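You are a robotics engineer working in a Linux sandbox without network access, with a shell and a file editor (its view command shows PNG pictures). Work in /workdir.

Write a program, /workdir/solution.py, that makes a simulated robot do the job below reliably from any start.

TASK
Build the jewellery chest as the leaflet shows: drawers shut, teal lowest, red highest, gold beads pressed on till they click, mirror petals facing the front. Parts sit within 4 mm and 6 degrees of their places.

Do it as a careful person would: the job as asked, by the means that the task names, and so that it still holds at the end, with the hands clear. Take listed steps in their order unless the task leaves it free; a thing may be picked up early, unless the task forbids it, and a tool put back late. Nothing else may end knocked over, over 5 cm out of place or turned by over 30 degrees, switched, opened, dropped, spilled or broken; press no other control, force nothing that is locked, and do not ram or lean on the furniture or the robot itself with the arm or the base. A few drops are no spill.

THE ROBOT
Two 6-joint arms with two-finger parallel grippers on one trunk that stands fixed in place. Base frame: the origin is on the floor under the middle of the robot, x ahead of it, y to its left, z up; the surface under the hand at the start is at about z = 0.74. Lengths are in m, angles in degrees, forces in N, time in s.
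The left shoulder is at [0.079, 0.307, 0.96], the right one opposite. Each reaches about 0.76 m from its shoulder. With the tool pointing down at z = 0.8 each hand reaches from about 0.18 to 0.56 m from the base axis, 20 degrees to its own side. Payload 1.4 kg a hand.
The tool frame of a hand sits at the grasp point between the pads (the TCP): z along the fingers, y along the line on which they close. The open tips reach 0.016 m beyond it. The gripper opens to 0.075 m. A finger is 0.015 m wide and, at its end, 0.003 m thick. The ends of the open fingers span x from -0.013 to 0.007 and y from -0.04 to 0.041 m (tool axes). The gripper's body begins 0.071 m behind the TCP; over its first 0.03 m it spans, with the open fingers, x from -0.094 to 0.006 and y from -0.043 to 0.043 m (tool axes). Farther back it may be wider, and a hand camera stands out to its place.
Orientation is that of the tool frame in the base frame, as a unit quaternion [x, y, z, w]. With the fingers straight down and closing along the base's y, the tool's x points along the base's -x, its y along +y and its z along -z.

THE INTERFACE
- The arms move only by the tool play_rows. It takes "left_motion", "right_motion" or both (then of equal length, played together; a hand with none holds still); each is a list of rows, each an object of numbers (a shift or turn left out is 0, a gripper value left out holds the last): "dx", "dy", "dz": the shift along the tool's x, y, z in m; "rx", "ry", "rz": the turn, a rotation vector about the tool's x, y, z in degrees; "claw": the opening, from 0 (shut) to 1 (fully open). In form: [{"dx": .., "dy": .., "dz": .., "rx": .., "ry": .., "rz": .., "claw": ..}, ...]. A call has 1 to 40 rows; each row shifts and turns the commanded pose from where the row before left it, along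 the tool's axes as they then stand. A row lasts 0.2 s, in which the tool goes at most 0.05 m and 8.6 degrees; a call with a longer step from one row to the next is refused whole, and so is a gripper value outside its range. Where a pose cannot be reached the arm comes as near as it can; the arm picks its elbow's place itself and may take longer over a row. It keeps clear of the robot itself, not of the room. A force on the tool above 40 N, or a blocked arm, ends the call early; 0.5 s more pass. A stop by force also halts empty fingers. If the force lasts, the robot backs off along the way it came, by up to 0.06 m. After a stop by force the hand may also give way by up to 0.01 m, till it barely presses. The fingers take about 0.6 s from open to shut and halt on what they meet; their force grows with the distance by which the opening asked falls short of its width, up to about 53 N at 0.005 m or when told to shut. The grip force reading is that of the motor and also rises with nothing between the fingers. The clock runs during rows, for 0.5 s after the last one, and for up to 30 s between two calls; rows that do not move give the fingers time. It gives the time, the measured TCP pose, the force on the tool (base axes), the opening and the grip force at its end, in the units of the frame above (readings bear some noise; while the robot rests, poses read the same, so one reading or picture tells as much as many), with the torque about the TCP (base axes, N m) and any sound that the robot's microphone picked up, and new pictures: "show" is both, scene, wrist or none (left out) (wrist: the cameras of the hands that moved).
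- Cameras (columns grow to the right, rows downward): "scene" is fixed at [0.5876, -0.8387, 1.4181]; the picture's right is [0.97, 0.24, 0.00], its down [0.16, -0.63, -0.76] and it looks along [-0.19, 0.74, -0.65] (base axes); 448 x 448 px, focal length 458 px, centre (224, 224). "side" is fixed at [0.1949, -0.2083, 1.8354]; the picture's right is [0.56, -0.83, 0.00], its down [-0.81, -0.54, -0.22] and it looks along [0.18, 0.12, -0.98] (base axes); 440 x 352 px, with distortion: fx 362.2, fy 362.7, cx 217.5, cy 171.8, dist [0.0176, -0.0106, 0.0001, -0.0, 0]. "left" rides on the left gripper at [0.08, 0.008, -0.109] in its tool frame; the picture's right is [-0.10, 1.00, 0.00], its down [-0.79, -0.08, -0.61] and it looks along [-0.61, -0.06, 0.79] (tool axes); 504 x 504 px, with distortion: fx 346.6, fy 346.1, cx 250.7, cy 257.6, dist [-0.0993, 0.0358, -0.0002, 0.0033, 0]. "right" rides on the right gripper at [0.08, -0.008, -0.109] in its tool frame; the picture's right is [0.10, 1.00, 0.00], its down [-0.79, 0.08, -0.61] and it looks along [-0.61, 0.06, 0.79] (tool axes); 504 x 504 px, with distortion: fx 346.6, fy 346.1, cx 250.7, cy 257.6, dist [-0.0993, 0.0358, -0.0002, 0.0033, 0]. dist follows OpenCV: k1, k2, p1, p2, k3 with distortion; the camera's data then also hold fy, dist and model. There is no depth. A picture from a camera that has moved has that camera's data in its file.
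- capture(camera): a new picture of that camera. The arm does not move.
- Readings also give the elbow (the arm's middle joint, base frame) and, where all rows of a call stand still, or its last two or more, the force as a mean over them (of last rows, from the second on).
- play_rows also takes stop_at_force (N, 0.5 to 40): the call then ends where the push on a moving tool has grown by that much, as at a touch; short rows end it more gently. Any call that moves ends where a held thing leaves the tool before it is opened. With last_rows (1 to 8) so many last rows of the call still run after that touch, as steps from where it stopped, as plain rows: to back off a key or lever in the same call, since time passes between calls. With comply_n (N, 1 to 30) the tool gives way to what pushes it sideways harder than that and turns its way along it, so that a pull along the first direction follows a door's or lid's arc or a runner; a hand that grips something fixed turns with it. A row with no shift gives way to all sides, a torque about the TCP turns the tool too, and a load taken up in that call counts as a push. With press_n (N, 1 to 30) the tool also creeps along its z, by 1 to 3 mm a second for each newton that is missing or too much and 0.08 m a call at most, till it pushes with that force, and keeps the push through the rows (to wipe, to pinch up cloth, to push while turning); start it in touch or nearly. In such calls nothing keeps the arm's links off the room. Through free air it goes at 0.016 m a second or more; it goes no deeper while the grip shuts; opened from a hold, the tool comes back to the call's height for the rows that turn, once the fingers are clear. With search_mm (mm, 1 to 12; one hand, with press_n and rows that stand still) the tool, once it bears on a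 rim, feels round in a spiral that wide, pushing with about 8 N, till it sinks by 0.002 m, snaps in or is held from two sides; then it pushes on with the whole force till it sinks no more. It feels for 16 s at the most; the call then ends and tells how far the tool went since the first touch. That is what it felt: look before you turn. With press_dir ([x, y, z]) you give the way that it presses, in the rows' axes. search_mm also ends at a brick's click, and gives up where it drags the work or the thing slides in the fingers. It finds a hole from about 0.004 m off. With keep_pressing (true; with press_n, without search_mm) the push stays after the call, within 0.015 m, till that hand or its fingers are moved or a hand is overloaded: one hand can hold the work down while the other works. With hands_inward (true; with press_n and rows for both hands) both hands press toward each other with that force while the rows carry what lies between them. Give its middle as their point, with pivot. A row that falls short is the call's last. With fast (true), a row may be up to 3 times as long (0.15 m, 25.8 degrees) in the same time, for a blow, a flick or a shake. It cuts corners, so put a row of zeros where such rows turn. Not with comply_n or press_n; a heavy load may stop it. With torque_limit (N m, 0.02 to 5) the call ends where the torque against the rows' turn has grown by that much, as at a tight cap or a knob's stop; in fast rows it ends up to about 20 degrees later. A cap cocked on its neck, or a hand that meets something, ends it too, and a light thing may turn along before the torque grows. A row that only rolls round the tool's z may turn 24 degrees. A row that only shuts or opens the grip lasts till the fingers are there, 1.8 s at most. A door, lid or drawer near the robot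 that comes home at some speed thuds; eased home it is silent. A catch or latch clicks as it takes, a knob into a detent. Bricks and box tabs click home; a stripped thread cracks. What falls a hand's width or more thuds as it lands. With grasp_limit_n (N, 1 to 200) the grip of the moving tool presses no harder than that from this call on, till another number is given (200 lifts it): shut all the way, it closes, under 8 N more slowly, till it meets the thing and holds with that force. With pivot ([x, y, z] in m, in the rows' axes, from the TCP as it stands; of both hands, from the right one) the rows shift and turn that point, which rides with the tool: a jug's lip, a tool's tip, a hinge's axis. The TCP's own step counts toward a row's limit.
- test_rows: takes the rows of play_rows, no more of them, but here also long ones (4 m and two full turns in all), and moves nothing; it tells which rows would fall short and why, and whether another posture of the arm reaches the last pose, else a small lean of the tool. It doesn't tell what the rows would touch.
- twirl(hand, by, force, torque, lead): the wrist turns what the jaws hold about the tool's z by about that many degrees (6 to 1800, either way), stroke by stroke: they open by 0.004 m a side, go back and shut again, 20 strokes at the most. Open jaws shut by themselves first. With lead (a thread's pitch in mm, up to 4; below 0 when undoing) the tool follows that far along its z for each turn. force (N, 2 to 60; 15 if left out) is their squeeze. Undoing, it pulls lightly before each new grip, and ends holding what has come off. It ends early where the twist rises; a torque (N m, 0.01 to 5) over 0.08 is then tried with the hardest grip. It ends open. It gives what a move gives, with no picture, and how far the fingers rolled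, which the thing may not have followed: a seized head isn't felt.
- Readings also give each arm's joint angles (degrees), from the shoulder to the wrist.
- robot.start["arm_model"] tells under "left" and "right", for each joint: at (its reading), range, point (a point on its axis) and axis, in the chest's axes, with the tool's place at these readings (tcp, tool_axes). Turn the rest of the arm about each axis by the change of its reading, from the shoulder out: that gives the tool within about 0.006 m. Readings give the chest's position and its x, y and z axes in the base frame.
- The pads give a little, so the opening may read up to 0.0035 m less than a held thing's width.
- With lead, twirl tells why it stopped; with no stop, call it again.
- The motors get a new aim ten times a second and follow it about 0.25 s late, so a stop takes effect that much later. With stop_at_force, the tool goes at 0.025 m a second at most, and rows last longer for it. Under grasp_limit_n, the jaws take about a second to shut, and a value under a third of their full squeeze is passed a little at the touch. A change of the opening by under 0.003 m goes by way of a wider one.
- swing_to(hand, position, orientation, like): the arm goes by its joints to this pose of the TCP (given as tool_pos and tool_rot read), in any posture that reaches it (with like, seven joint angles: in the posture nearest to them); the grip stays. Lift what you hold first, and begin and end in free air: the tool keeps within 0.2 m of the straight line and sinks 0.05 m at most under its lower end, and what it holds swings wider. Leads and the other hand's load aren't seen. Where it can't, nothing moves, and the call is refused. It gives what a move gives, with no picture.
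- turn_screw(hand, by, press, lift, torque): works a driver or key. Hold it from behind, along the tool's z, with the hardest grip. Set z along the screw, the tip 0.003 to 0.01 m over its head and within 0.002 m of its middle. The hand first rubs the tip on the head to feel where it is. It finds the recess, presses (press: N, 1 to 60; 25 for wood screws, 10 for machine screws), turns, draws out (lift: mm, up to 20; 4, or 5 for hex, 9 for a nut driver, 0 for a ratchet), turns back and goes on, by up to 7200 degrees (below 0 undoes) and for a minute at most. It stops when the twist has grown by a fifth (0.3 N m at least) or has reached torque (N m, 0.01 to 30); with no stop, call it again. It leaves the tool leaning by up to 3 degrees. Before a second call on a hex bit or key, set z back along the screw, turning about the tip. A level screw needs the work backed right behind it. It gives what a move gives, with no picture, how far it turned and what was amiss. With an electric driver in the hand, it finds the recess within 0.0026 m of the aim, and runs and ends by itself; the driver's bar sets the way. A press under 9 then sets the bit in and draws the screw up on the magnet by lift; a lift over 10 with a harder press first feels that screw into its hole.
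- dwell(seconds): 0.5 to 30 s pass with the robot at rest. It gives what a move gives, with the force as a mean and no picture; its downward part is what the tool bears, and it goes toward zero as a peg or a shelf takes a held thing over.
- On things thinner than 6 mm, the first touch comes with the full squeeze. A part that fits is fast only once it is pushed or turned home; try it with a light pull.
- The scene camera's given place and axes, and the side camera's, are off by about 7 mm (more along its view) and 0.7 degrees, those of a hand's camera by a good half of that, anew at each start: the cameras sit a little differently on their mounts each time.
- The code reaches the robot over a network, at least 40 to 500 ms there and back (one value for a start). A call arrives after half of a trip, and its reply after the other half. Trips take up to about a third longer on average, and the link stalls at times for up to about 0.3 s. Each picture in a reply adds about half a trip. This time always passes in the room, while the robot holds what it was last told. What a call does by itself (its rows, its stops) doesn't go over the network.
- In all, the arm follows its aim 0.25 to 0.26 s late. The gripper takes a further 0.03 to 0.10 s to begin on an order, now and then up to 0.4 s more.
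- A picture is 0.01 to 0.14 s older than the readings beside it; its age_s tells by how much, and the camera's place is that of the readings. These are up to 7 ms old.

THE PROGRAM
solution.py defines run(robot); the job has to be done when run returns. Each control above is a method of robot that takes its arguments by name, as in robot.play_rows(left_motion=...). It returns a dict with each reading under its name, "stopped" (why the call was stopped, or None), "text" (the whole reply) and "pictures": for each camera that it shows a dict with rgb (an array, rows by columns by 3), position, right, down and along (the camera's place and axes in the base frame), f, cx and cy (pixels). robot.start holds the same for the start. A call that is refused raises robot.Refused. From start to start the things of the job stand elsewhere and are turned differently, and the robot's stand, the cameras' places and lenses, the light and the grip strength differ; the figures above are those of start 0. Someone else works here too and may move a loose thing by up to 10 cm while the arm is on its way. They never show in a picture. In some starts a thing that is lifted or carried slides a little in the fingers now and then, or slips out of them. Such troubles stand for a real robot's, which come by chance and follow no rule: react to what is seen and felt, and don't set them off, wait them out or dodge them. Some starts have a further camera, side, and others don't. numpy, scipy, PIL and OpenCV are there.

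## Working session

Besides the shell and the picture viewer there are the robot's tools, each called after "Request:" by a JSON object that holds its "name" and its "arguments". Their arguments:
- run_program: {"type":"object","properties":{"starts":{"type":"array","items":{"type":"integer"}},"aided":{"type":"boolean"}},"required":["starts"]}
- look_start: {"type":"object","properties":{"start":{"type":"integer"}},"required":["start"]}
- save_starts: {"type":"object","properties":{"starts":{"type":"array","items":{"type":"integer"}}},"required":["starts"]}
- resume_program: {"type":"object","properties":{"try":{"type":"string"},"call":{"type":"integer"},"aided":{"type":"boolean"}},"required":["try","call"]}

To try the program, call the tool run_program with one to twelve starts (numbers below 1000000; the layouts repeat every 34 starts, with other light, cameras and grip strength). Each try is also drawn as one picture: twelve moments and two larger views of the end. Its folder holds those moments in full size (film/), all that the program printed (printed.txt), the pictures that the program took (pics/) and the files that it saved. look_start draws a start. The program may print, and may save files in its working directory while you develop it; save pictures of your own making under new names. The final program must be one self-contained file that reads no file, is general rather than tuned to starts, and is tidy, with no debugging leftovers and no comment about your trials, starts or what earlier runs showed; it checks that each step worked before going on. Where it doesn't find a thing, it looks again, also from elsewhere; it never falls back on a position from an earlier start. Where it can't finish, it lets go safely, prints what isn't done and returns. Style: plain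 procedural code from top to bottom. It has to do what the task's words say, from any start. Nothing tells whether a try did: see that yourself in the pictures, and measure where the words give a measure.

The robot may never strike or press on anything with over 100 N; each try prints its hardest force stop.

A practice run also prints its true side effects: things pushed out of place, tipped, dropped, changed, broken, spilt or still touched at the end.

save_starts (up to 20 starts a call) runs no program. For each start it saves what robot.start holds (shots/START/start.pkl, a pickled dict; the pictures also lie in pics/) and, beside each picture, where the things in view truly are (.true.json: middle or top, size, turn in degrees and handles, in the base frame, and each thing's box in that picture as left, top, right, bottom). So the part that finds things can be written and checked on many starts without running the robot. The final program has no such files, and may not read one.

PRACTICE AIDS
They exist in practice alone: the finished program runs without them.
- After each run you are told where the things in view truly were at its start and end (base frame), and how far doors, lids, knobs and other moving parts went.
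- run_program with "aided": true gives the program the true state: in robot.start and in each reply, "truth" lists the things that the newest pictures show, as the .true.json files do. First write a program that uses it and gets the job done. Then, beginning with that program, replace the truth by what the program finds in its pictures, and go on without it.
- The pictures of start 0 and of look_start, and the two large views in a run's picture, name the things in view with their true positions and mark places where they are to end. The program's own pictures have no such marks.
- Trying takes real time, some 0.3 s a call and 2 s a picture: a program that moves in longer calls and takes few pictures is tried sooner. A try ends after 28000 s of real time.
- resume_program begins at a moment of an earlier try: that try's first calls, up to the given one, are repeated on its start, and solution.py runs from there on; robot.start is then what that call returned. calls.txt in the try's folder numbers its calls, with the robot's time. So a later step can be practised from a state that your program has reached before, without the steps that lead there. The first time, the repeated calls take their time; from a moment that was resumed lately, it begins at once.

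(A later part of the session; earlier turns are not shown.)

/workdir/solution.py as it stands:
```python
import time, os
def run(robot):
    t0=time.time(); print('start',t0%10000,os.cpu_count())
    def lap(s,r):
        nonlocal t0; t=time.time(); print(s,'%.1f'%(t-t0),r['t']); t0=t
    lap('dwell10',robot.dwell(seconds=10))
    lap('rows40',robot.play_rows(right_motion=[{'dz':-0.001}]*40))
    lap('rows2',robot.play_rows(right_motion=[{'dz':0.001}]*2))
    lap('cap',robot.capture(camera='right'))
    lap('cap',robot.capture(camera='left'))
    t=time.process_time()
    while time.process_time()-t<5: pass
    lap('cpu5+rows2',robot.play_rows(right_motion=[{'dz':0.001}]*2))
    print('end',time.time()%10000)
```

```bash
cd /workdir && cat src/l_act.py
```

```text
# ---------------------------------------------------------------- taking hold

def doubt_at(T, doubt, point):
    """Restates a doubt about nudges of T, in its own axes, for nudges about the point in the outer axes."""
    R = T[:3, :3]
    A = np.hstack([np.vstack([R, 0 * R]), twists(T[None, :3, 3], R.T, point)])
    return A @ doubt @ A.T


def see_held(world, views, name, astray):
    """Corrects a held part's place in its hand by the views.  Tells whether it showed in them.

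    It may have slid and turned on the pads, and the hand itself may be `astray` by so many mm."""
    part = world["parts"][name]
    tool, T, turns = tool_at(world["arms"][part["holder"]]), pose_of(world, name), part["kind"] != "bead"
    sights, best = [(view, screens_in(world, view, [name])) for view in views], (0.5, None)
    for slip in (2.5, 7):
        spread = np.hypot((slip, 0.3, slip, 0.7, slip, 0.7), np.repeat((astray, astray / 3), 3)) * np.repeat((1, turns), 3)
        seen, support = fit_bodies(sights, [(part["shape"], T)], doubt_at(tool, np.diag(spread ** 2), T[:3, 3]))
        if support > best[0]:
            best = support + 0.05, inverse(tool) @ seen
        if support > 0.65:
            break
    if best[1] is not None:
        part["pose"] = best[1]
    return best[1] is not None


def still_held(world, name):
    """Whether the fingers still close on the part.  If not, it has to be looked for below them."""
    part = world["parts"][name]
    if part["holder"] and abs(world["arms"][part["holder"]]["gap"] - part["gap"]) > max(1.5, 0.25 * part["gap"]):
        part.update(pose=pose(pose_of(world, name)[:3, 3] * (1, 1, 0)), holder=None, known=False, sure=False, fallen=True)
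    return part["holder"] is not None


def let_go(world, hand, opening):
    """Takes the load off the arm, opens the fingers and draws them back."""
    arm = world["arms"][hand]
    play(world, hand, paced(arm, np.array([arm["aim"], arm["q"] + arm["bias"]]), 20))
    for name in held_by(world, hand):
        world["parts"][name].update(pose=pose_of(world, name), holder=None)
    set_claw(world, hand, opening)
    glide(world, hand, tool_at(arm) @ BACK_OFF)


def grip(world, name, step, opening):
    """Closes in on the part and shuts the fingers, which centre it.  Tells whether it is between them."""
    hand, part, arm = step["hand"], world["parts"][name], world["arms"][step["hand"]]
    T = pose_of(world, name) @ step["grasp"]
    if arrive(world, hand, T, T[:3, 2], 14, 1.2):
        miss = difference(inverse(tool_at(arm)) @ T, np.eye(4)) * (1, 0, 1, 0, 1, 0)
        set_claw(world, hand, 0)
        if max(step["width"] - 4, 1) < arm["gap"] < step["width"] + 3:
            part.update(pose=nudged(np.eye(4), miss) @ inverse(step["grasp"]), holder=hand, gap=arm["gap"])
            return True
    let_go(world, hand, opening)
    return False


def close_up(world, hand, T, opening):
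    """Brings the open hand to a pose from which it can close in on T, and takes a picture there."""
    arm, ready = world["arms"][hand], T @ BACK_OFF
    if travel(world, hand, joints_to(arm, ready), opening) and arrive(world, hand, ready, T[:3, 2], 8, 2.5):
        return look(world, hand)
    return None


def pick(world, name, step):
    hand, part, arm = step["hand"], world["parts"][name], world["arms"][step["hand"]]
    part["pose"], T = step["pick"], step["pick"] @ step["grasp"]
    opening = opening_at(arm, joints_to(arm, np.stack([T, T @ BACK_OFF])), step["width"], obstacles(world, [name]))[0]
    view = park(world, OTHER[hand]) and close_up(world, hand, T, opening)
    seen = refit(world, view, name, spread_doubt(part, 1.5, 0.7, 0.7, 1.5)) if view else None
    if seen is None:
        part["sure"] = False
        return False
    part["pose"] = seen
    return grip(world, name, step, opening) and glide(world, hand, shifted(tool_at(arm), 32 * Z)) and still_held(world, name)


def hand_over(world, name, step):
    taker, giver = step["hand"], OTHER[step["hand"]]
    if not (park(world, taker) and travel(world, giver, step["meeting"][0]) and still_held(world, name)):
        return False
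    view = close_up(world, taker, pose_of(world, name) @ step["grasp"], step["width"] + 26)
    if not (view and still_held(world, name)):
        return False
    if not (see_held(world, [view], name, 2) or see_held(world, [view, look(world, giver)], name, 1.5)):
        return False
    width = world["arms"][giver]["gap"]
    if not grip(world, name, step, step["width"] + 26):
        return False
    let_go(world, giver, width + 22)
    return still_held(world, name) and park(world, giver)


# ---------------------------------------------------------------- fitting parts together

def anchor(world, view, job):
    """Moves the view so that the parts which the job builds on show where they are taken to stand."""
    bodies = [(world["parts"][name]["shape"], world["parts"][name]["pose"]) for name in job["on"]]
    T = bodies[0][1]
    doubt = np.diag(job["play"]) ** 2 + doubt_at(pose(view["pose"][:3, 3]), view["doubt"], T[:3, 3])
    seen, support = fit_bodies([(view, screens_in(world, view, job["on"]))], bodies, doubt)
    if support > 0.45:
        place_view(world, view, T @ inverse(seen) @ view["pose"])
    return support > 0.45


def take_aim(world, name, job, goal):
    """Measures the held part against its place, with its own hand's camera and with the other one.

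    The other hand stays to watch if it is out of the way there."""
    part, targets = world["parts"][name], []
    hand, arm, other = part["holder"], world["arms"][part["holder"]], world["arms"][OTHER[part["holder"]]]
    for names in ([name], job["on"]):
        edges = np.vstack([apply(pose_of(world, each), world["parts"][each]["shape"]["edges"][:, 0]) for each in names])
        near = np.exp(-length(edges - job["mouth"]) / 25)
        targets += list(world["chance"].choice(edges, 25, p=near / near.sum()))
    eye = (tool_at(arm) @ arm["camera"])[:3, 3]
    watch = look_at(world, OTHER[hand], targets, steep=35, distance=180, but=[name] + job["on"], wanted=28, athwart=unit(job["mouth"] - eye))
    views = [view for view in (look(world, hand), watch) if view and (anchor(world, view, job) or view["placed"])]
    seen = len(views) > 0 and still_held(world, name) and see_held(world, views, name, 0.7)
    T = goal @ inverse(part["pose"]) if seen else tool_at(arm)
    q = joints_to(arm, np.stack([T, T @ BACK_OFF, shifted(T, -job["entry"] * job["way"])]))
    stays = watch and min(room(arm, q, arm["gap"] + 22, arm_bodies(other)).min() - 5, leeway(arm, q, other, other["q"]).min()) > 12
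    world["watcher"] = OTHER[hand] if stays else hand
    return (stays or park(world, OTHER[hand])) and seen


def peck(world, name, job, goal, scatter):
    """Sets the part lightly against its place and rubs it about there, again and again, till it enters.  Tells whether it did."""
    part, way = world["parts"][name], job["way"]
    hand, arm = part["holder"], world["arms"][part["holder"]]
    touching = shifted(goal, -job["entry"] * way)
    tip = apply(inverse(touching), job["mouth"])
    circle = 4 * turn(np.arange(0, 361, 45)[:, None] * way) @ np.roll(way, 1) + 3 * way
    for offset in scatter:
        T = shifted(touching, offset) @ inverse(part["pose"])
        if not (stroke(world, hand, T, way, 6, 8) and still_held(world, name)):
            return False
        miss = apply(pose_of(world, name), tip) - job["mouth"] - offset
        if miss @ way < 4.5:
            play(world, hand, arm["aim"] + joints_to(arm, shifted(T, np.vstack([circle, 3 * way]))) - joints_to(arm, T))
        if (apply(pose_of(world, name), tip) - job["mouth"]) @ way > 4.5:
            return True
        arm["bias"] = arm["bias"] + 0.5 * (joints_to(arm, shifted(T, miss @ way * way - miss)) - joints_to(arm, T))
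    return False


def shove(world, hand, way, distance, most):
    """Pushes the tool so far along the way, leading it by up to `most` and steering it back onto its line."""
    arm = world["arms"][hand]
    start, steer, lead, gone = tool_at(arm), np.zeros(6), 5.0, 0.0
    for _ in range(60):
        on_line = shifted(start, gone * way)
        steer = np.clip(steer + 0.4 * (joints_to(arm, on_line) - arm["q"]), -4, 4)
        along = joints_to(arm, shifted(on_line, way)) - joints_to(arm, on_line)
        aim = joints_to(arm, on_line) + lead * along + FRICTION * np.sign(along) + arm["bias"] + steer
        played = play(world, hand, paced(arm, np.array([arm["aim"], aim]), 12))
        before, gone = gone, (tool_at(arm) - start)[:3, 3] @ way
        if not played or "click" in world["reply"]["text"] or gone > distance or (lead >= most and gone < before + 0.7):
            break
        lead = min(lead + 4, most) if gone < before + 2 else max(lead - 1, 5)
    return gone


def put(world, name, job, goal):
    part, way = world["parts"][name], job["way"]
    hand, arm = part["holder"], world["arms"][part["holder"]]
    hover, near = (shifted(goal, -(job["entry"] + back) * way) for back in (22, 6))
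    if not (park(world, OTHER[hand]) and travel(world, hand, joints_to(arm, hover @ inverse(part["pose"])))):
        return False
    for spread in (0.3, 0.8, 1.3):
        if not (still_held(world, name) and arrive(world, hand, hover @ inverse(part["pose"]), way, 6, 3)):
            return False
        scatter = cross(way, world["chance"].normal(size=(4, 3))) * np.linspace(0, 2 * spread, 4)[:, None]
        if (take_aim(world, name, job, goal) and arrive(world, hand, near @ inverse(part["pose"]), way, 8, 1.0)
                and peck(world, name, job, goal, scatter)):
            break
    else:
        return False
    shove(world, hand, way, (goal - pose_of(world, name))[:3, 3] @ way - (job["short"] if job["short"] > 5 else -1), job["most"])
    q = joints_to(arm, np.stack([tool_at(arm), tool_at(arm) @ BACK_OFF]))
    let_go(world, hand, opening_at(arm, q, arm["gap"], obstacles(world, [name]))[0])
    return True


def press(world, name, job):
    """Pushes a part that has entered its place the rest of the way, with the fingertips on a spot of it."""
    part, way, bodies, (spot, gap) = world["parts"][name], job["way"], obstacles(world, [name]), job["push"]
    yaw, pitch = (each.ravel() for each in np.meshgrid(np.arange(-45, 46, 15), np.arange(45, 91, 5)))
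    R = turn(yaw[:, None] * Z) @ turn(pitch[:, None] * -Y) @ tool_pose((0, 0, 0))[:3, :3]
    tips = apply(pose(R=R), box((-5, 6.3), (-gap / 2 - 1, gap / 2 + 1), (16,)))
    foremost = R @ (0.5, 0, 16)
    foremost += ((tips @ way).max(1) - foremost @ way)[:, None] * way
    T, short = pose(apply(job["goal"], spot) - foremost, R), (job["goal"] - part["pose"])[:3, 3] @ way
    options = []
    for hand, arm in world["arms"].items():
        q = joints_to(arm, np.stack([T, shifted(T, -short * way), shifted(T, -(short + 25) * way)]))
        cost = posture_cost(arm, q) + 6 * (1 - R[:, :, 2] @ way) + np.abs(yaw) / 15
        for i in [i for i in np.argsort(cost)[:40] if cost[i] < np.inf]:
            options.append((cost[i] + crowding(room(arm, q[:, i], gap, bodies).min()), hand, i))
    cost, hand, i = min(options, default=(np.inf, None, None))
    if cost == np.inf:
        return False
    arm, ready, world["watcher"] = world["arms"][hand], shifted(T[i], -(short + 25) * way), hand
    if not (park(world, OTHER[hand]) and travel(world, hand, joints_to(arm, ready), gap) and arrive(world, hand, ready, way, 8, 2)):
        return False
    look(world, hand)
    if arrive(world, hand, shifted(ready, 20 * way), way, 8, 1.5):
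        shove(world, hand, way, short + 8, job["most"])
    part["pose"] = shifted(part["pose"], max(short - 1, 0) * way)
    return glide(world, hand, shifted(tool_at(arm), -35 * way))


def inspect(world, name, job):
    """Measures where a part that was let go sits: from where the hands are, else from the side.  Tells whether it showed."""
    part, way, watcher = world["parts"][name], job["way"], world["watcher"]
    doubt = spread_doubt(part, 0.8, 0.8, 1.5, 1.5)
    doubt[:3, :3] += 3.5 ** 2 * np.outer(way, way)
    for hand, steep in ((watcher, None), (OTHER[watcher], None), (watcher, 45), (OTHER[watcher], 30)):
        if steep is None:
            view = look(world, hand)
        else:
            targets = apply(part["pose"], part["shape"]["edges"][::10, 0])
            view = park(world, OTHER[hand]) and look_at(world, hand, targets, steep=steep, but=[name] + job["on"], athwart=way)
        seen = refit(world, view, name, doubt) if view and (anchor(world, view, job) or view["placed"]) else None
        if seen is not None:
            part["pose"] = seen
            return True
    part["sure"] = False
    return False
```

```bash
cd /workdir && cat src/h_fit.py src/i_find.py src/j_survey.py src/d_shape.py
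```

```text
# ---------------------------------------------------------------- fitting shapes to pictures

def edge_evidence(view, shape, T, pivot, screens, steps):
    """For each point on the shape's visible edges: how a nudge about the pivot moves it across the
    edge, and at the given steps (pixels) across, the picture's contrast and how well the colours next to it fit."""
    eye, edges = view["pose"][:3, 3], shape["edges"] @ T[:3, :3].T
    points = edges[:, 0] + T[:3, 3]
    facing = (edges[:, 2:] * unit(eye - points)[:, None]).sum(2) > 0.02
    use = (facing[:, 0] != facing[:, 1]) | (facing.all(1) & ((edges[:, 2] * edges[:, 3]).sum(1) < 0.65))
    use &= in_picture(view, pixels_of(view, points), 5) & ((points - eye) @ view["pose"][:3, 2] > 25)
    use[use] = ~(hidden(points[use], eye, [(shape, T)], -0.2) | hidden(points[use], eye, screens, 1.2))
    points, edges, facing, colours = points[use], edges[use], facing[use], shape["edge colours"][use]
    pixels = pixels_of(view, points)
    slopes = np.stack([pixels_of(view, points + 0.1 * axis) - pixels for axis in (X, Y, Z)], 2) / 0.1
    along = (slopes @ edges[:, 1, :, None])[..., 0]
    long_enough = length(along) > 0.25 * np.abs(slopes).max((1, 2))
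    along = unit(along + 1e-9)
    across = along[:, ::-1] * [-1, 1]
    by_shift = (across[:, None] @ slopes)[:, 0]
    A = np.c_[by_shift, np.radians(cross(points - pivot, by_shift))]
    spots = (pixels[:, None, None] + np.r_[steps - 0.7, steps + 0.7][:, None, None] * across[:, None, None]
             + np.array([-2.0, 0, 2])[:, None] * along[:, None, None])
    tones = sample(view["log"], spots).mean(2)
    change = tones[:, len(steps):] - tones[:, :len(steps)]
    light = change.mean(2)
    contrast = np.sqrt(light ** 2 + 3 * ((change - light[..., None]) ** 2).sum(2))
    fitting = np.zeros_like(contrast)
    for k in (0, 1):
        inward = unit(cross(cross(edges[:, 3 - k], edges[:, 2 + k]), edges[:, 2 + k]))
        offset = (inward * by_shift).sum(1)
        spots = pixels[:, None] + (steps + np.clip(2 * offset, -2, 2)[:, None])[..., None] * across[:, None]
        for colour in set(colours[:, k]) & set(view.get("like", ())):
            rows = (colours[:, k] == colour) & facing[:, k]
            fitting[rows] += sample(view["like"][colour], spots[rows]) / facing[rows].sum(1)[:, None]
    return A[long_enough], contrast[long_enough], fitting[long_enough], pixels[long_enough]


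def crests(contrast):
    """Contrast scaled to 0 .. 1 where it peaks across the edge, 0 elsewhere."""
    return (contrast >= ndimage.maximum_filter1d(contrast, 5, axis=1)) * contrast ** 2 / (contrast ** 2 + 0.05 ** 2)


def rough_step(A, contrast, fitting, steps, doubt):
    """The nudge within the doubt that lays most edge points on contrast and the right colours, by narrowing random search."""
    chance, peaks, rows = np.random.default_rng(0), crests(contrast), np.arange(len(A))
    values, vectors = np.linalg.eigh(doubt)
    root, pitch = vectors * np.sqrt(np.maximum(values, 0)), steps[1] - steps[0]
    A, best = A @ root, np.zeros((1, 6))
    spread = np.sqrt((A ** 2).sum(1)).mean()
    for share in (1.2, 0.6, 0.3, 0.15, 0.08, 0.04):
        width = max(0.8, 0.35 * share * spread) / pitch
        kernel = np.maximum(1 - (np.arange(-int(1.5 * width), int(1.5 * width) + 1) / (1.5 * width + 0.1)) ** 2, 0)
        table = ndimage.grey_dilation(peaks, structure=(kernel - 1)[None], mode="nearest") + 0.5 * fitting
        tried = np.vstack([best, best[chance.integers(len(best), size=500)] + share * chance.normal(size=(500, 6))])
        index = np.clip(np.rint((tried @ A.T - steps[0]) / pitch).astype(int), 0, len(steps) - 1)
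        best = tried[np.argsort(0.008 * (tried ** 2).sum(1) - table[rows, index].mean(1))[:8]]
    return root @ best[0]


def fit_bodies(sights, bodies, doubt):
    """Moves the (shape, pose) bodies as one, within the doubt about the first, till their edges meet the pictures'.

    sights are (view, screening bodies) pairs.  Gives the first body's pose, and the share of the edges that show there."""
    def evidence(T, steps):
        moved = [(shape, T @ inverse(guess) @ each) for shape, each in bodies]
        found = [edge_evidence(view, *body, T[:3, 3], screens + moved[:i] + moved[i + 1:], steps)
                 for view, screens in sights for i, body in enumerate(moved)]
        return [np.vstack(column) for column in zip(*found)][:3]

    guess = T = bodies[0][1]
    near = np.arange(-4, 4.1, 0.5)
    A = evidence(T, near)[0]
    if len(A) < 12:
        return guess, 0.0
    reach = np.clip(4 + 3 * np.sqrt((A @ doubt * A).sum(1).max()), 6, 70)
    steps = np.arange(-reach, reach, 0.7)
    T = nudged(T, rough_step(*evidence(T, steps), steps, doubt))
    for width in (3, 2, 1.5, 1.2):
        A, contrast, _ = evidence(T, near)
        if len(A) < 12:
            return guess, 0.0
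        peaks, rows = crests(contrast), np.arange(len(A))
        index = (peaks * np.sqrt(contrast) * np.exp(-0.5 * (near / width) ** 2))[:, 1:-1].argmax(1) + 1
        before, peak, after = (contrast[rows, index + k] for k in (-1, 0, 1))
        miss = near[index] + 0.5 * np.clip(0.5 * (after - before) / np.maximum(2 * peak - before - after, 1e-6), -1, 1)
        step, offset = np.zeros(6), difference(T, guess)
        for _ in range(3):
            trust = peaks[rows, index] / (1 + ((miss - A @ step) / (0.5 * width)) ** 2) ** 2 * min(1, 20 * len(sights) / len(A)) / 0.5 ** 2
            H = A.T @ (A * trust[:, None])
            step = np.linalg.solve(np.eye(6) + doubt @ H, doubt @ (A.T @ (trust * miss) + H @ offset)) - offset
        T = nudged(T, step)
    return T, float(np.mean((np.abs(miss - A @ step) < 1.2) & (peaks[rows, index] > 0.3)))


# ---------------------------------------------------------------- finding parts

def spread_doubt(part, shift, height, tilt, spin):
    """A doubt about a part's pose; a bead's turn does not show, so it is left alone."""
    turns = np.array([tilt, tilt, spin]) * (part["kind"] != "bead")
    return np.diag(np.r_[shift, shift, height, turns] ** 2)


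def resting_poses(shape):
    """The poses in which a shape lies steadily on the board."""
    hull, centre, poses = ConvexHull(shape["corners"]), shape["faces"][:, 0].mean(0), []
    for plane in np.unique(hull.equations.round(3) + 0.0, axis=0):
        down, height = unit(plane[:3]), -(plane[:3] @ centre + plane[3])
        R = Rotation.align_vectors([-Z], [down])[0].as_matrix()
        corners = (shape["corners"] - centre) @ R.T
        footing = corners[corners[:, 2] < 1 - height, :2]
        if -ConvexHull(footing, qhull_options="QJ").equations[:, 2].max() > 0.3 * height:
            if all(T[2, :3] @ R[2] < 0.995 for T in poses):
                poses.append(pose(Z * height - R @ centre, R))
    return sorted(poses, key=lambda T: -T[2, 2])


def colour_match(view, shape, poses, free):
    """For each pose: how well the faces' colours show in the picture's free parts, and how much of them is in view."""
    eyes = apply(inverse(poses), view["pose"][None, :3, 3])
    scores, weights, shares = [], [], []
    for colour in np.unique(shape["face colours"]):
        faces = shape["faces"][shape["face colours"] == colour]
        faces = faces[np.random.default_rng(0).permutation(len(faces))[:90]]
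        facing = np.maximum((unit(eyes - faces[:, 0]) * faces[:, 1]).sum(2), 0) + 1e-6
        pixels = pixels_of(view, apply(poses, faces[:, 0]))
        seen = facing * in_picture(view, pixels) * sample(free, pixels)
        scores.append(((seen * sample(view["like"][colour], pixels)).sum(1) + 0.2 * (facing - seen).sum(1)) / facing.sum(1))
        shares.append(seen.sum(1) / facing.sum(1))
    return np.prod(scores, 0) ** (1 / len(scores)), np.mean(shares, 0)


def search(world, view, name, middle):
    """Poses on the board, around the middle, at which the part's colours show; the best first."""
    shape, chance = world["parts"][name]["shape"], np.random.default_rng(0)
    free, size = 1 - silhouette(view, screens_in(world, view, [name])), length(shape["high"] - shape["low"])
    step, yaws = min(size / 6, 14), np.arange(0, 360, 20 if size > 40 else 360)
    x, y, yaw = (each.ravel() for each in np.meshgrid(*[middle[k] + np.arange(-150, 151, step) for k in (0, 1)], yaws))
    places = np.c_[x, y, 0 * x, 0 * x, 0 * x, yaw]
    places = places[(x > -250) & (x < 115) & in_picture(view, pixels_of(view, places[:, :3]))]
    found = []
    for rest in resting_poses(shape)[:None if world["parts"][name].get("fallen") else 1] if len(places) else []:
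        tried = places
        for spread in (1, 0.5, 0.25, 0):
            scores = colour_match(view, shape, nudged(np.eye(4), tried) @ rest, free)[0]
            best = tried[np.argsort(-scores)[:1 + int(20 * spread)]]
            noise = spread * chance.normal(size=(500, 6)) * (step / 2, step / 2, 0, 0, 0, 10)
            tried = np.vstack([best, best[chance.integers(len(best), size=500)] + noise])
        found.append((scores.max(), nudged(np.eye(4), best[0]) @ rest))
    return [T for score, T in sorted(found, key=lambda each: -each[0]) if score > 0.4]


def refit(world, view, name, doubt, T=None):
    """Fits a free part to the view.  Gives the pose if its edges and colours show there, else None."""
    part, screens = world["parts"][name], screens_in(world, view, [name])
    T, support = fit_bodies([(view, screens)], [(part["shape"], part["pose"] if T is None else T)], doubt)
    colour, share = colour_match(view, part["shape"], T[None], 1 - silhouette(view, screens))
    return T if support > 0.45 and colour[0] - 0.2 * (1 - share[0]) > 0.4 * share[0] else None


def recognise(world, view, name, middle):
    """Looks in the view for a part, where it is taken to be or else around the middle."""
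    part = world["parts"][name]
    T = refit(world, view, name, spread_doubt(part, 2.5, 1, 1.5, 2)) if part["known"] else None
    for guess in search(world, view, name, middle) if T is None and middle is not None else []:
        T = refit(world, view, name, spread_doubt(part, 4, 1.5, 2.5, 5), guess)
        if T is not None:
            break
    if T is not None:
        part.update(pose=T, known=True, sure=True)
    return T is not None


def find(world, name):
    """Looks for a part where it was last, then ever farther around, from changing sides.  Notes what else shows."""
    part = world["parts"][name]
    last = apply(part["pose"], (part["shape"]["low"] + part["shape"]["high"]) / 2)
    spots = sorted((np.array([x, y, 10.0]) for x in (-140, 20) for y in range(-420, 421, 140)), key=lambda spot: length(spot - last))
    for count, spot in enumerate([last, last] + spots):
        nearer = min(HANDS, key=lambda hand: length(true_base(world["arms"][hand])[:3, 3] - spot))
        for hand in (nearer, OTHER[nearer])[::-1 if count == 1 else 1]:
            view = park(world, OTHER[hand]) and look_at(world, hand, spot, steep=60, distance=260 if count else 230, but=[name])
            if view:
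                break
        if view and recognise(world, view, name, spot):
            for other, each in world["parts"].items():
                place = each["pose"][:3, 3]
                if not (each["sure"] or each["holder"]) and in_picture(view, pixels_of(view, place), 40):
                    recognise(world, view, other, None if each["known"] else place)
            return True
    part["known"] = False
    return False


# ---------------------------------------------------------------- getting one's bearings

def measure_seat(arm, picture):
    """Where the camera sits on the hand, from the open fingertips in its picture."""
    tips = new_shape([piece for side in (-1, 1) for piece in finger_pieces(side, arm["gap"])[:2]], step=1.5)
    tips["edges"] = tips["edges"][tips["edges"][:, 0, 2] > -20]
    view = dict(new_view(picture), pose=arm["camera"])
    T, support = fit_bodies([(view, [])], [(tips, np.eye(4))], np.diag([4.0, 4, 4, 0, 0, 0]) ** 2)
    if support > 0.45:
        arm["usual"][SEAT][:3] = arm["error"][SEAT][:3] = -T[:3, 3]
        arm["spread"][SEAT][:3] = 0.3


def survey(world):
    """Finds the board with each hand's camera, and takes a first measure of each arm's errors."""
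    for hand in HANDS:
        measure_seat(world["arms"][hand], world["robot"].start["pictures"][hand])
        resync(world, hand)
    for hand in ("right", "left"):
        arm, other, side = world["arms"][hand], world["arms"][OTHER[hand]], 1 if hand == "left" else -1
        park(world, OTHER[hand])
        for x, y in ((0, 0), (0, 120 * side), (-60, -100 * side), (60, 0), (-60, 220 * side)):
            if not arm["sightings"]:
                look_at(world, hand, (x, y, 22), steep=55, distance=330)
        if not arm["sightings"]:
            return False
        if not other["sightings"]:
            for k in (12, 13, 17):
                other["usual"][k] = other["error"][k] = arm["error"][k]
            other["spread"][12:14] = 20
            other["doubt"] = np.diag(other["spread"] ** 2)
        look_at(world, hand, (0, 0, 22), heading=-70 * side, steep=55, distance=230)
        look_at(world, hand, (0, 0, 22), heading=0, steep=40, distance=220)
    return True


# ---------------------------------------------------------------- shapes made of convex pieces

def box(x, y, z):
    return np.array([[a, b, c] for a in x for b in y for c in z], float)


def plate(outline, y):
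    """An outline of (half width, height) pairs, mirrored in x, between two values of y."""
    return np.array([[side * half, b, z] for half, z in outline for side in (-1, 1) for b in y], float)


def lathed(outline, sides=16):
    """An outline of (radius, height) pairs, turned about z."""
    angles = np.arange(sides) * 2 * np.pi / sides
    return np.array([[r * np.cos(a), r * np.sin(a), z] for r, z in outline for a in angles])


def spaced(a, b, step):
    count = max(1, int(round(length(b - a) / step)))
    return a + (np.arange(count)[:, None] + 0.5) / count * (b - a)


def colour_of(colour, normal):
    return "card" if colour == "faced" and abs(normal[1]) < 0.9 else colour


def new_shape(pieces, marks=(), step=3.0):
    """Planes, edge points and face points of (colour, corners) pieces; marks are openings on faces.

    A row of edges holds a point, the edge's direction, and the normals of the two faces there.
    A colour that is "faced" is so on its two broad sides only, and plain card around the rim."""
    planes, edges, faces = [], [], []
    for colour, corners in list(pieces) + list(marks):
        hull = ConvexHull(corners)
        normals, own = hull.equations[:, :3], np.unique(hull.equations.round(5) + 0.0, axis=0)
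        planes.append(own)
        for i, triangle in enumerate(hull.simplices):
            for k, j in enumerate(hull.neighbors[i]):
                a, b = corners[np.delete(triangle, k)]
                if j > i and normals[i] @ normals[j] < 0.999 and length(b - a) > 0.8:
                    colours = [colour_of(colour, normal) for normal in normals[[i, j]]]
                    edges += [(len(planes) - 1, colours, [p, unit(b - a), normals[i], normals[j]]) for p in spaced(a, b, step)]
        for plane in own if len(planes) <= len(pieces) else []:
            rim = corners[np.abs(corners @ plane[:3] + plane[3]) < 0.01]
            u = unit(rim[1] - rim[0])
            axes = np.array([u, cross(plane[:3], u)])
            low, high = ((rim - rim[0]) @ axes.T).min(0), ((rim - rim[0]) @ axes.T).max(0)
            spots = np.stack(np.meshgrid(*[spaced(low[[k]], high[[k]], 2 * step) for k in (0, 1)]), -1).reshape(-1, 2)
            spots = rim[0] + spots @ axes
            spots = spots[(spots @ own[:, :3].T + own[:, 3]).max(1) < 0.01]
            faces += [(colour, [p, plane[:3]]) for p in (spots if len(spots) else [rim.mean(0)])]
    most = max(map(len, planes))
    corners = np.vstack([corners for _, corners in pieces])
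    shape = {"planes": np.array([np.resize(own, (most, 4)) for own in planes[:len(pieces)]]),
             "pieces": [each for _, each in pieces], "corners": corners, "low": corners.min(0), "high": corners.max(0)}
    owner, colours, edges = (np.array(column) for column in zip(*edges))
    across = 0.3 * (edges[:, 2] - edges[:, 3])
    bare = np.minimum(distance_to(shape, edges[:, 0] + across), distance_to(shape, edges[:, 0] - across)) > 0.001
    bare |= (owner >= len(pieces)) & (distance_to(shape, edges[:, 0]) > 0.01)
    shape["edges"], shape["edge colours"] = edges[bare], colours[bare]
    colours, faces = (np.array(column) for column in zip(*faces))
    bare = distance_to(shape, faces[:, 0] + 0.2 * faces[:, 1]) > 0.1
    shape["faces"], shape["face colours"] = faces[bare], colours[bare]
    shape["skin"] = np.vstack([corners, shape["edges"][::2, 0], shape["faces"][::2, 0]])
    return shape


def distance_to(shape, points):
    """At least this far are points, given in the shape's frame, from it; below zero inside."""
    planes = shape["planes"]
    heights = points @ planes[..., :3].reshape(-1, 3).T + planes[..., 3].ravel()
    return heights.reshape((len(points),) + planes.shape[:2]).max(2).min(1)


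def clearance(points, bodies, enough=30.0):
    """Each point's distance from the nearest of the (shape, pose) bodies, up to `enough`."""
    flat = points.reshape(-1, 3)
    gaps, low, high = np.full(len(flat), float(enough)), flat.min(0), flat.max(0)
    for shape, T in bodies:
        corners = apply(T, shape["corners"])
        if (corners.min(0) - enough < high).all() and (corners.max(0) + enough > low).all():
            near = np.nonzero(((flat > corners.min(0) - enough) & (flat < corners.max(0) + enough)).all(1))[0]
            gaps[near] = np.minimum(gaps[near], distance_to(shape, apply(inverse(T), flat[near])))
    return gaps.reshape(points.shape[:-1])


def hidden(points, eye, bodies, margin):
    """Which of the points the bodies, grown by the margin, hide from the eye."""
    blocked, rays = np.zeros(len(points), bool), unit(points - eye)
    for shape, T in bodies:
        middle, radius = apply(T, (shape["low"] + shape["high"]) / 2) - eye, length(shape["high"] - shape["low"]) / 2
        near = np.nonzero(~blocked & (length(cross(rays, middle)) < radius + 5))[0]
        normals, offsets = shape["planes"][..., :3], shape["planes"][..., 3] - margin
        here = np.tensordot(apply(inverse(T), points[near]), normals, (1, 2)) + offsets
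        there = normals @ apply(inverse(T), eye) + offsets
        share = here / np.where(here == there, 1e-9, here - there)
        enter = np.where(here > 0, np.where(there < 0, share, 2), 0).max(2)
        leave = np.where((here <= 0) & (there > 0), share, 1).min(2)
        blocked[near] = (enter < leave).any(1)
    return blocked
```

```bash
cd /workdir && cat tmp/blind.py tmp/t29.py tmp/devlog.py mk.py build.py lg tmp/sub.py
```

```text
"blind kinematic run: python blind.py start... [-v] [-f job]"
exec(open('/workdir/dev.py').read())
import time
FRICTION[:]=0
args=sys.argv[1:]; VERB='-v' in args
FROM=args[args.index('-f')+1] if '-f' in args else None
ROWS=[0]; EXPECT=[0]; NOTES=[]; LOOKS=[0]
def play(world,hand,aims,claw=None,**o):
    a=world['arms'][hand]; a['aim']=np.array(aims[-1]); a['q']=a['aim']-a['bias']; ROWS[0]+=len(aims)+3
    if claw is not None: a['gap']=max(claw,EXPECT[0]) if claw==0 else claw
    return True
def resync(w,h): pass
def look(world,hand): LOOKS[0]+=1; return {'placed':True,'camera':hand,'hand':[]}
def refit(world,view,name,doubt,T=None): return world['parts'][name]['pose'] if T is None else T
def see_held(*a,**k): return True
def anchor(*a): return True
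def shove(world,hand,way,distance,most):
    a=world['arms'][hand]; held=held_by(world,hand)
    d=min(distance,(JOB['goal']-pose_of(world,held[0]))[:3,3]@way-(1 if 'bead' in held[0] else 0)) if held else distance-3
    play(world,hand,[joints_to(a,shifted(tool_at(a),d*way))+a['bias']]); return d
_grip=grip
def grip(world,name,step,opening):
    EXPECT[0]=step['width']-.5
    try: return _grip(world,name,step,opening)
    finally: EXPECT[0]=0
CPU={}
def wrap(n,bad=lambda r:r is None or r is False):
    f=globals()[n]
    def g(*a,**k):
        t=time.process_time(); r=f(*a,**k); CPU[n]=CPU.get(n,0)+time.process_time()-t
        if bad(r): NOTES.append(n+' FAILED')
        if n=='plan' and r: NOTES.append(' '.join('%s%s'%(s['hand'][0],s['grasp'][:3,3].round().astype(int).tolist()) for s in r).replace(', ',' ')+' %.0fs'%(time.process_time()-t))
        return r
    globals()[n]=g
for n in ('travel','viewpoint','plan','press','pick','hand_over','put','seat','arrive'): wrap(n)
def blind_world(s,seed=0):
    class R: start=load(s)
    w=new_world(R); org=origin(s); rng=np.random.default_rng(s+seed); w['reply']={'text':''}
    for a in w['arms'].values(): a['board']=pose(org); a['stray']=False; a['error'][OFFSET]=rng.normal(size=6)*ERROR_SPREAD[OFFSET]
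    beads=[n for n in STREWN if 'bead' in n]; tb=[]
    for t in truth(s):
        c=np.array(t['centre'])*1000-org
        if 'chest top' in t['name']: w['parts']['top']['pose']=part_pose(c*(1,1,0),t['yaw']+90)
        if 'bead' in t['name']: tb.append(c)
    for n,c in zip(beads,sorted(tb,key=lambda c:-c[1])): w['parts'][n]['pose']=part_pose((c[0],c[1],7.5))
    for p in w['parts'].values(): p['known']=p['sure']=True
    return w,org
TRIES=1; cache={}
if __name__=='__main__':
  for s in [int(a) for a in args if a.isdigit()]:
    w,org=blind_world(s); w.update(cache); CPU.clear(); ROWS[0]=LOOKS[0]=0; out=[]; on=FROM is None
    for h in HANDS: park(w,h)
    for name,JOB in leaflet().items():
        on=on or name.startswith(FROM); NOTES.clear()
        ok=mount(w,name,JOB) if on else True
        if VERB and on or not ok or any('FAILED' in n for n in NOTES): out.append('   %-18s %s %s'%(name,'ok' if ok else 'NOT DONE',' | '.join(NOTES)))
        w['parts'][name].update(pose=JOB['goal'],holder=None)
        if not ok:
            for h in HANDS: a=w['arms'][h]; a['q']=a['aim']=np.array([20 if h=='left' else -20,-15,0,75,0,0.])
    print(s,org.round(),between_arms(w).round(),'robot %.0fs looks %d cpu'%(ROWS[0]*.2,LOOKS[0]),{k:int(CPU[k]) for k in ('travel','viewpoint','plan')}); print('\n'.join(out),flush=True)
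    cache={k:v for k,v in w.items() if 'grasps' in k}
"why a plan fails: t29.py start job"
import sys; A=sys.argv[1:]; sys.argv=['x']; __name__='x'
exec(open('/workdir/tmp/blind.py').read())
J=leaflet(); cache={}
for s,job in zip(A[::2],A[1::2]):
    w,org=blind_world(int(s)); w.update(cache); n=[k for k in J if k.startswith(job)][0]
    for k in list(J)[:list(J).index(n)]: w['parts'][k]['pose']=J[k]['goal']
    for h in HANDS: a=w['arms'][h]; a['q']=a['aim']=np.array([20 if h=='left' else -20,-15,0,75,0,0.])
    j=J[n]; goal=shifted(j['goal'],-max(j['short'],0)*j['way']); part=w['parts'][n]
    G,W,C=grasps_for(w,part['kind']); B=obstacles(w,[n]); print('start',s,n,org,len(G))
    for end,P,clear in (('pick',part['pose'],30*Z),('put',goal,-(j['entry']-max(j['short'],0)+25)*j['way'])):
        for h,a in w['arms'].items():
            T=P@G; q=joints_to(a,np.stack([T,T@BACK_OFF,shifted(T,clear)])); m=joint_margin(a,q).min(0); out=[]
            for i in np.argsort(-m)[:150]:
                if m[i]<-12: break
                r=min(room(a,q[:2,i],W[i]+8,B).min(),room(a,q[2:,i],W[i],B).min()) if m[i]>-12 else -99
                qq=np.vstack([q[:,i],q[:,i]+bend_of(a,q[:,i])]); mm=np.minimum(qq-LIMITS[:,0],LIMITS[:,1]-qq).min(0)
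                out.append((min(m[i],r),'%s z%s w%d m%.0f(j%d) r%.0f'%(G[i][:3,3].round().astype(int).tolist(),T[i][:3,2].round(1).tolist(),W[i],m[i],mm.argmin()+1,r)))
            out.sort(reverse=True); print(' ',end,h[0],sum(o[0]>1.5 for o in out),' | '.join(o[1] for o in out[:2]).replace(', ',' ').replace('-0.0','0'))
    cache={k:v for k,v in w.items() if 'grasps' in k}
import pickle, traceback, time, base64, zlib
np.set_printoptions(suppress=True,precision=2,linewidth=200)
VIEWS=[]; DEPTH=[0]; W=[None]
LOG=open('log.txt','w')
def P(*a): print(' '*DEPTH[0]+'%.0f'%(W[0]['reply']['t'] if W[0] else 0),*a,file=LOG,flush=True)
def said(world):
    r=world['reply']; return [l for l in r['text'].split('\n') if l and not l.startswith(('left_','right_','t:','chest','left joints','right joints','truth'))]
def show_truth(world,*keys):
    for t in world['reply'].get('truth',[]):
        if any(k in t['name'] for k in keys): print('   truth',t['name'],t['centre'],t['size'],t['yaw'],t['tilt'],t['foot_top_z'])
def brief(x):
    if isinstance(x,np.ndarray) and x.shape==(4,4): return 'T'+brief(np.r_[x[:3,3],turn_of(x)])
    if isinstance(x,np.ndarray) and x.shape==(6,6): return 'sd'+brief(np.sqrt(np.abs(np.diag(x))))
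    if isinstance(x,np.ndarray): return str(x.round(1).tolist()).replace(', ',' ').replace('-0.0','0').replace('.0','') if x.size<8 else 'arr'
    if isinstance(x,(float,np.floating)): return '%.2f'%x
    if isinstance(x,(str,int,bool,np.bool_)) or x is None: return str(x)
    if isinstance(x,tuple): return '('+','.join(map(brief,x))+')'
    return '.'
def traced(name,enter=True):
    f=globals()[name]
    def g(*a,**k):
        if enter: P('>',name,*[brief(x) for x in a if brief(x)!='.'])
        DEPTH[0]+=1; t=time.process_time()
        try: r=f(*a,**k)
        finally: DEPTH[0]-=1
        t=time.process_time()-t
        if not enter or r is False: P('<',name,*([] if enter else [x for x in a if isinstance(x,str)]),brief(r),'cpu %.1f'%t if t>3 else '')
        return r
    globals()[name]=g
_look=look
def look(world,hand,*a,**k):
    v=_look(world,hand,*a,**k); arm=world['arms'][hand]
    VIEWS.append({**{k:v[k] for k in('rgb','pose','lens','dist','camera','placed','doubt','hand')},'ground':world.get(hand+' ground'),'state':state_of(world),'t':world['reply']['t'],'truth':world['reply'].get('truth')})
    VIEWS[-1]['hand']=[T for _,T in v['hand']]; v['no']=len(VIEWS)-1
    P(f'look#{len(VIEWS)-1}',hand[0],'' if v['placed'] else 'UNPLACED',brief(v.get('miss')))
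    return v
_fit=fit_bodies
def fit_bodies(sights,bodies,doubt):
    r=_fit(sights,bodies,doubt); kind=lambda sh:([k for k,s in SHAPES.items() if s is sh]+['?'])[0]
    P('fit',*[v.get('no') for v,_ in sights],kind(bodies[0][0]),brief(difference(r[0],bodies[0][1])),'%.2f'%r[1])
    for view,_ in sights:
        if 'no' in view: VIEWS[view['no']].setdefault('fits',[]).append((view['pose'],[(kind(sh),r[0]@inverse(bodies[0][1])@T) for sh,T in bodies]))
    return r
_note=note
def note(world,reply):
    W[0]=world; r=_note(world,reply); s=[l for l in said(world) if not l.startswith(('Moved','ok','done'))]
    if reply.get('stopped') or any(k in reply.get('text','') for k in ('click','thud','short by','sound','heard','left the')): P('!!',reply.get('stopped'),s)
    return r
_stroke=stroke
def stroke(world,hand,T,way,back,beyond=0.0):
    r=_stroke(world,hand,T,way,back,beyond); n,job=CUR; Tn=tool_at(world['arms'][hand])
    tip=apply(Tn@inverse(T),job['mouth'])-job['mouth'] if beyond else None
    P('stroke',hand[0],brief(difference(Tn,T)),'' if r else 'FAILED',*(['tip',brief(tip)] if beyond else [])); return r
_claw=set_claw
def set_claw(world,hand,gap):
    _claw(world,hand,gap); P('claw',hand,brief(float(gap)),'->',brief(world['arms'][hand]['gap']))
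_plan=plan
def plan(world,name,*a):
    t=time.process_time(); st=_plan(world,name,*a)
    P('plan',name,'%.1fs'%(time.process_time()-t),st and [(s['hand'],*s['grasp'][:3,3].round().astype(int).tolist(),*s['grasp'][:3,2].round(1).tolist(),int(s['width'])) for s in st]); return st
_shove=shove
def shove(world,hand,way,distance,most):
    global play
    old=play; arm=world['arms'][hand]; T0=tool_at(arm)
    def play(w,h,aims,*a,**k):
        r=old(w,h,aims,*a,**k); P('  push',brief(difference(tool_at(arm),T0)),'lead',brief(difference(tool_at(arm,arm['aim']-arm['bias']),tool_at(arm))),'F',w['reply'][h+'_contact_force']); return r
    P('shove',brief(float(distance)))
    try: return _shove(world,hand,way,distance,most)
    finally: play=old
def state_of(world):
    return pickle.loads(pickle.dumps({**{k:v for k,v in world.items() if k not in('robot','reply','parts') and 'grasps' not in k},'parts':{n:{k:v for k,v in p.items() if k!='shape'} for n,p in world['parts'].items()}}))
_peck=peck
def peck(world,name,job,*a):
    r=_peck(world,name,job,*a); P('pecked',brief(difference(pose_of(world,name),a[0]))); return r
def restore(robot,state):
    w={'chance':np.random.default_rng(0),**state,'robot':robot}; w['parts']={n:dict(p,shape=SHAPES[p['kind']]) for n,p in state['parts'].items()}; note(w,robot.start); return w
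for _n in ('find','pick','hand_over','put','take_aim','peck','grip','let_go','press','seat'): traced(_n)
for _n in ('travel',): 
    _tr=travel
    def travel(*a,**k):
        r=_tr(*a,**k)
        if not r: P('travel FAILED',a[1])
        return r
_insp=inspect
def inspect(world,name,job):
    r=_insp(world,name,job); P('inspect',r,brief(difference(world['parts'][name]['pose'],job['goal']))); return r
CHECK={}; CUR=[None,None]
_mount=mount
def mount(world,name,job):
    CHECK[name]=(world['reply']['t'],state_of(world)); P('=====',name)
    CUR[:]=name,job
    if name==globals().get('STOP'): return False
    return _mount(world,name,job)
_run=run
def run(robot):
    try:
        if 'RESUME' in globals():
            first,state=pickle.loads(zlib.decompress(base64.b64decode(RESUME))); world=restore(robot,state)
            jobs=leaflet(); names=list(jobs)
            for name in names[names.index(first):]:
                if not mount(world,name,jobs[name]): print('Not done:',name); break
            for hand in HANDS: park(world,hand)
        else: _run(robot)
    except Exception: print(traceback.format_exc())
    pickle.dump(VIEWS,open('views.pkl','wb')); pickle.dump(CHECK,open('check.pkl','wb'))
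TRIES=2
"""mk.py [--from RUN job] [--stop job] [extra files]: builds a dev solution; prints the call to resume from"""
import sys,glob,pickle,base64,zlib
a=sys.argv[1:]; tail=''
src=''.join(open(f).read() for f in sorted(glob.glob('/workdir/src/*.py')))+'\n\n'+open('/workdir/tmp/devlog.py').read()
while a:
    if a[0]=='--from':
        d=glob.glob(f'/workdir/runs/{a[1]}*')[0]; C=pickle.load(open(d+'/check.pkl','rb')); n=[k for k in C if k.startswith(a[2])][0]; t,state=C[n]
        tail+='RESUME=%r\n'%base64.b64encode(zlib.compress(pickle.dumps((n,state))))
        calls=[l.split() for l in open(d+'/calls.txt') if l.strip()]
        print(d,t,[c for c in calls if abs(float(c[1])-t)<0.06]); a=a[3:]
    elif a[0]=='--stop': tail+='STOP=[k for k in leaflet() if k.startswith(%r)][0]\n'%a[1]; a=a[2:]
    else: src+='\n\n'+open(a[0]).read(); a=a[1:]
src+='\n'+tail; compile(src,'solution.py','exec'); open('/workdir/solution.py','w').write(src)
import sys,glob
src=''.join(open(f).read() for f in sorted(glob.glob('/workdir/src/*.py')))
for f in sys.argv[1:]: src+='\n\n'+open(f).read()
compile(src,'solution.py','exec')
open('/workdir/solution.py','w').write(src)
print(len(src.split('\n')),'lines')
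#!/bin/bash
# lg RUN [from-pattern] : compact log (free strokes hidden)
f=$(ls /workdir/runs/$1*/log.txt | head -1)
awk -v p="${2:-.}" '$0~p{on=1} on' $f | grep -v 'stroke . \[[^t]*$' | grep -v '> grip\|> let_go' | cut -c1-${W:-130} | head -${3:-70}
def sub(p,*pairs):
    p='/workdir/'+p; s=open(p).read()
    for a,b in zip(pairs[::2],pairs[1::2]):
        assert a in s,(p,a); s=s.replace(a,b)
    open(p,'w').write(s)
def swap(p,name,new):
    "replaces a top-level function"
    import re
    p='/workdir/'+p; s=open(p).read(); i=s.index('def '+name+'('); m=re.search(r'\n\n\n(?=\S)',s[i:]); j=i+m.start()+1 if m else len(s)
    open(p,'w').write(s[:i]+new.strip('\n')+'\n'+s[j:])
```

View /workdir/start0/pics/000_scene.png

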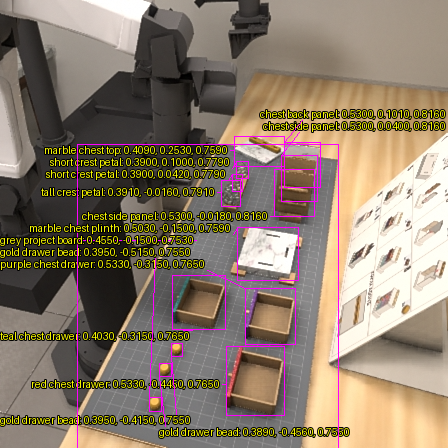

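```bash
cd /workdir && python mk.py
```

```text
(no output)
```

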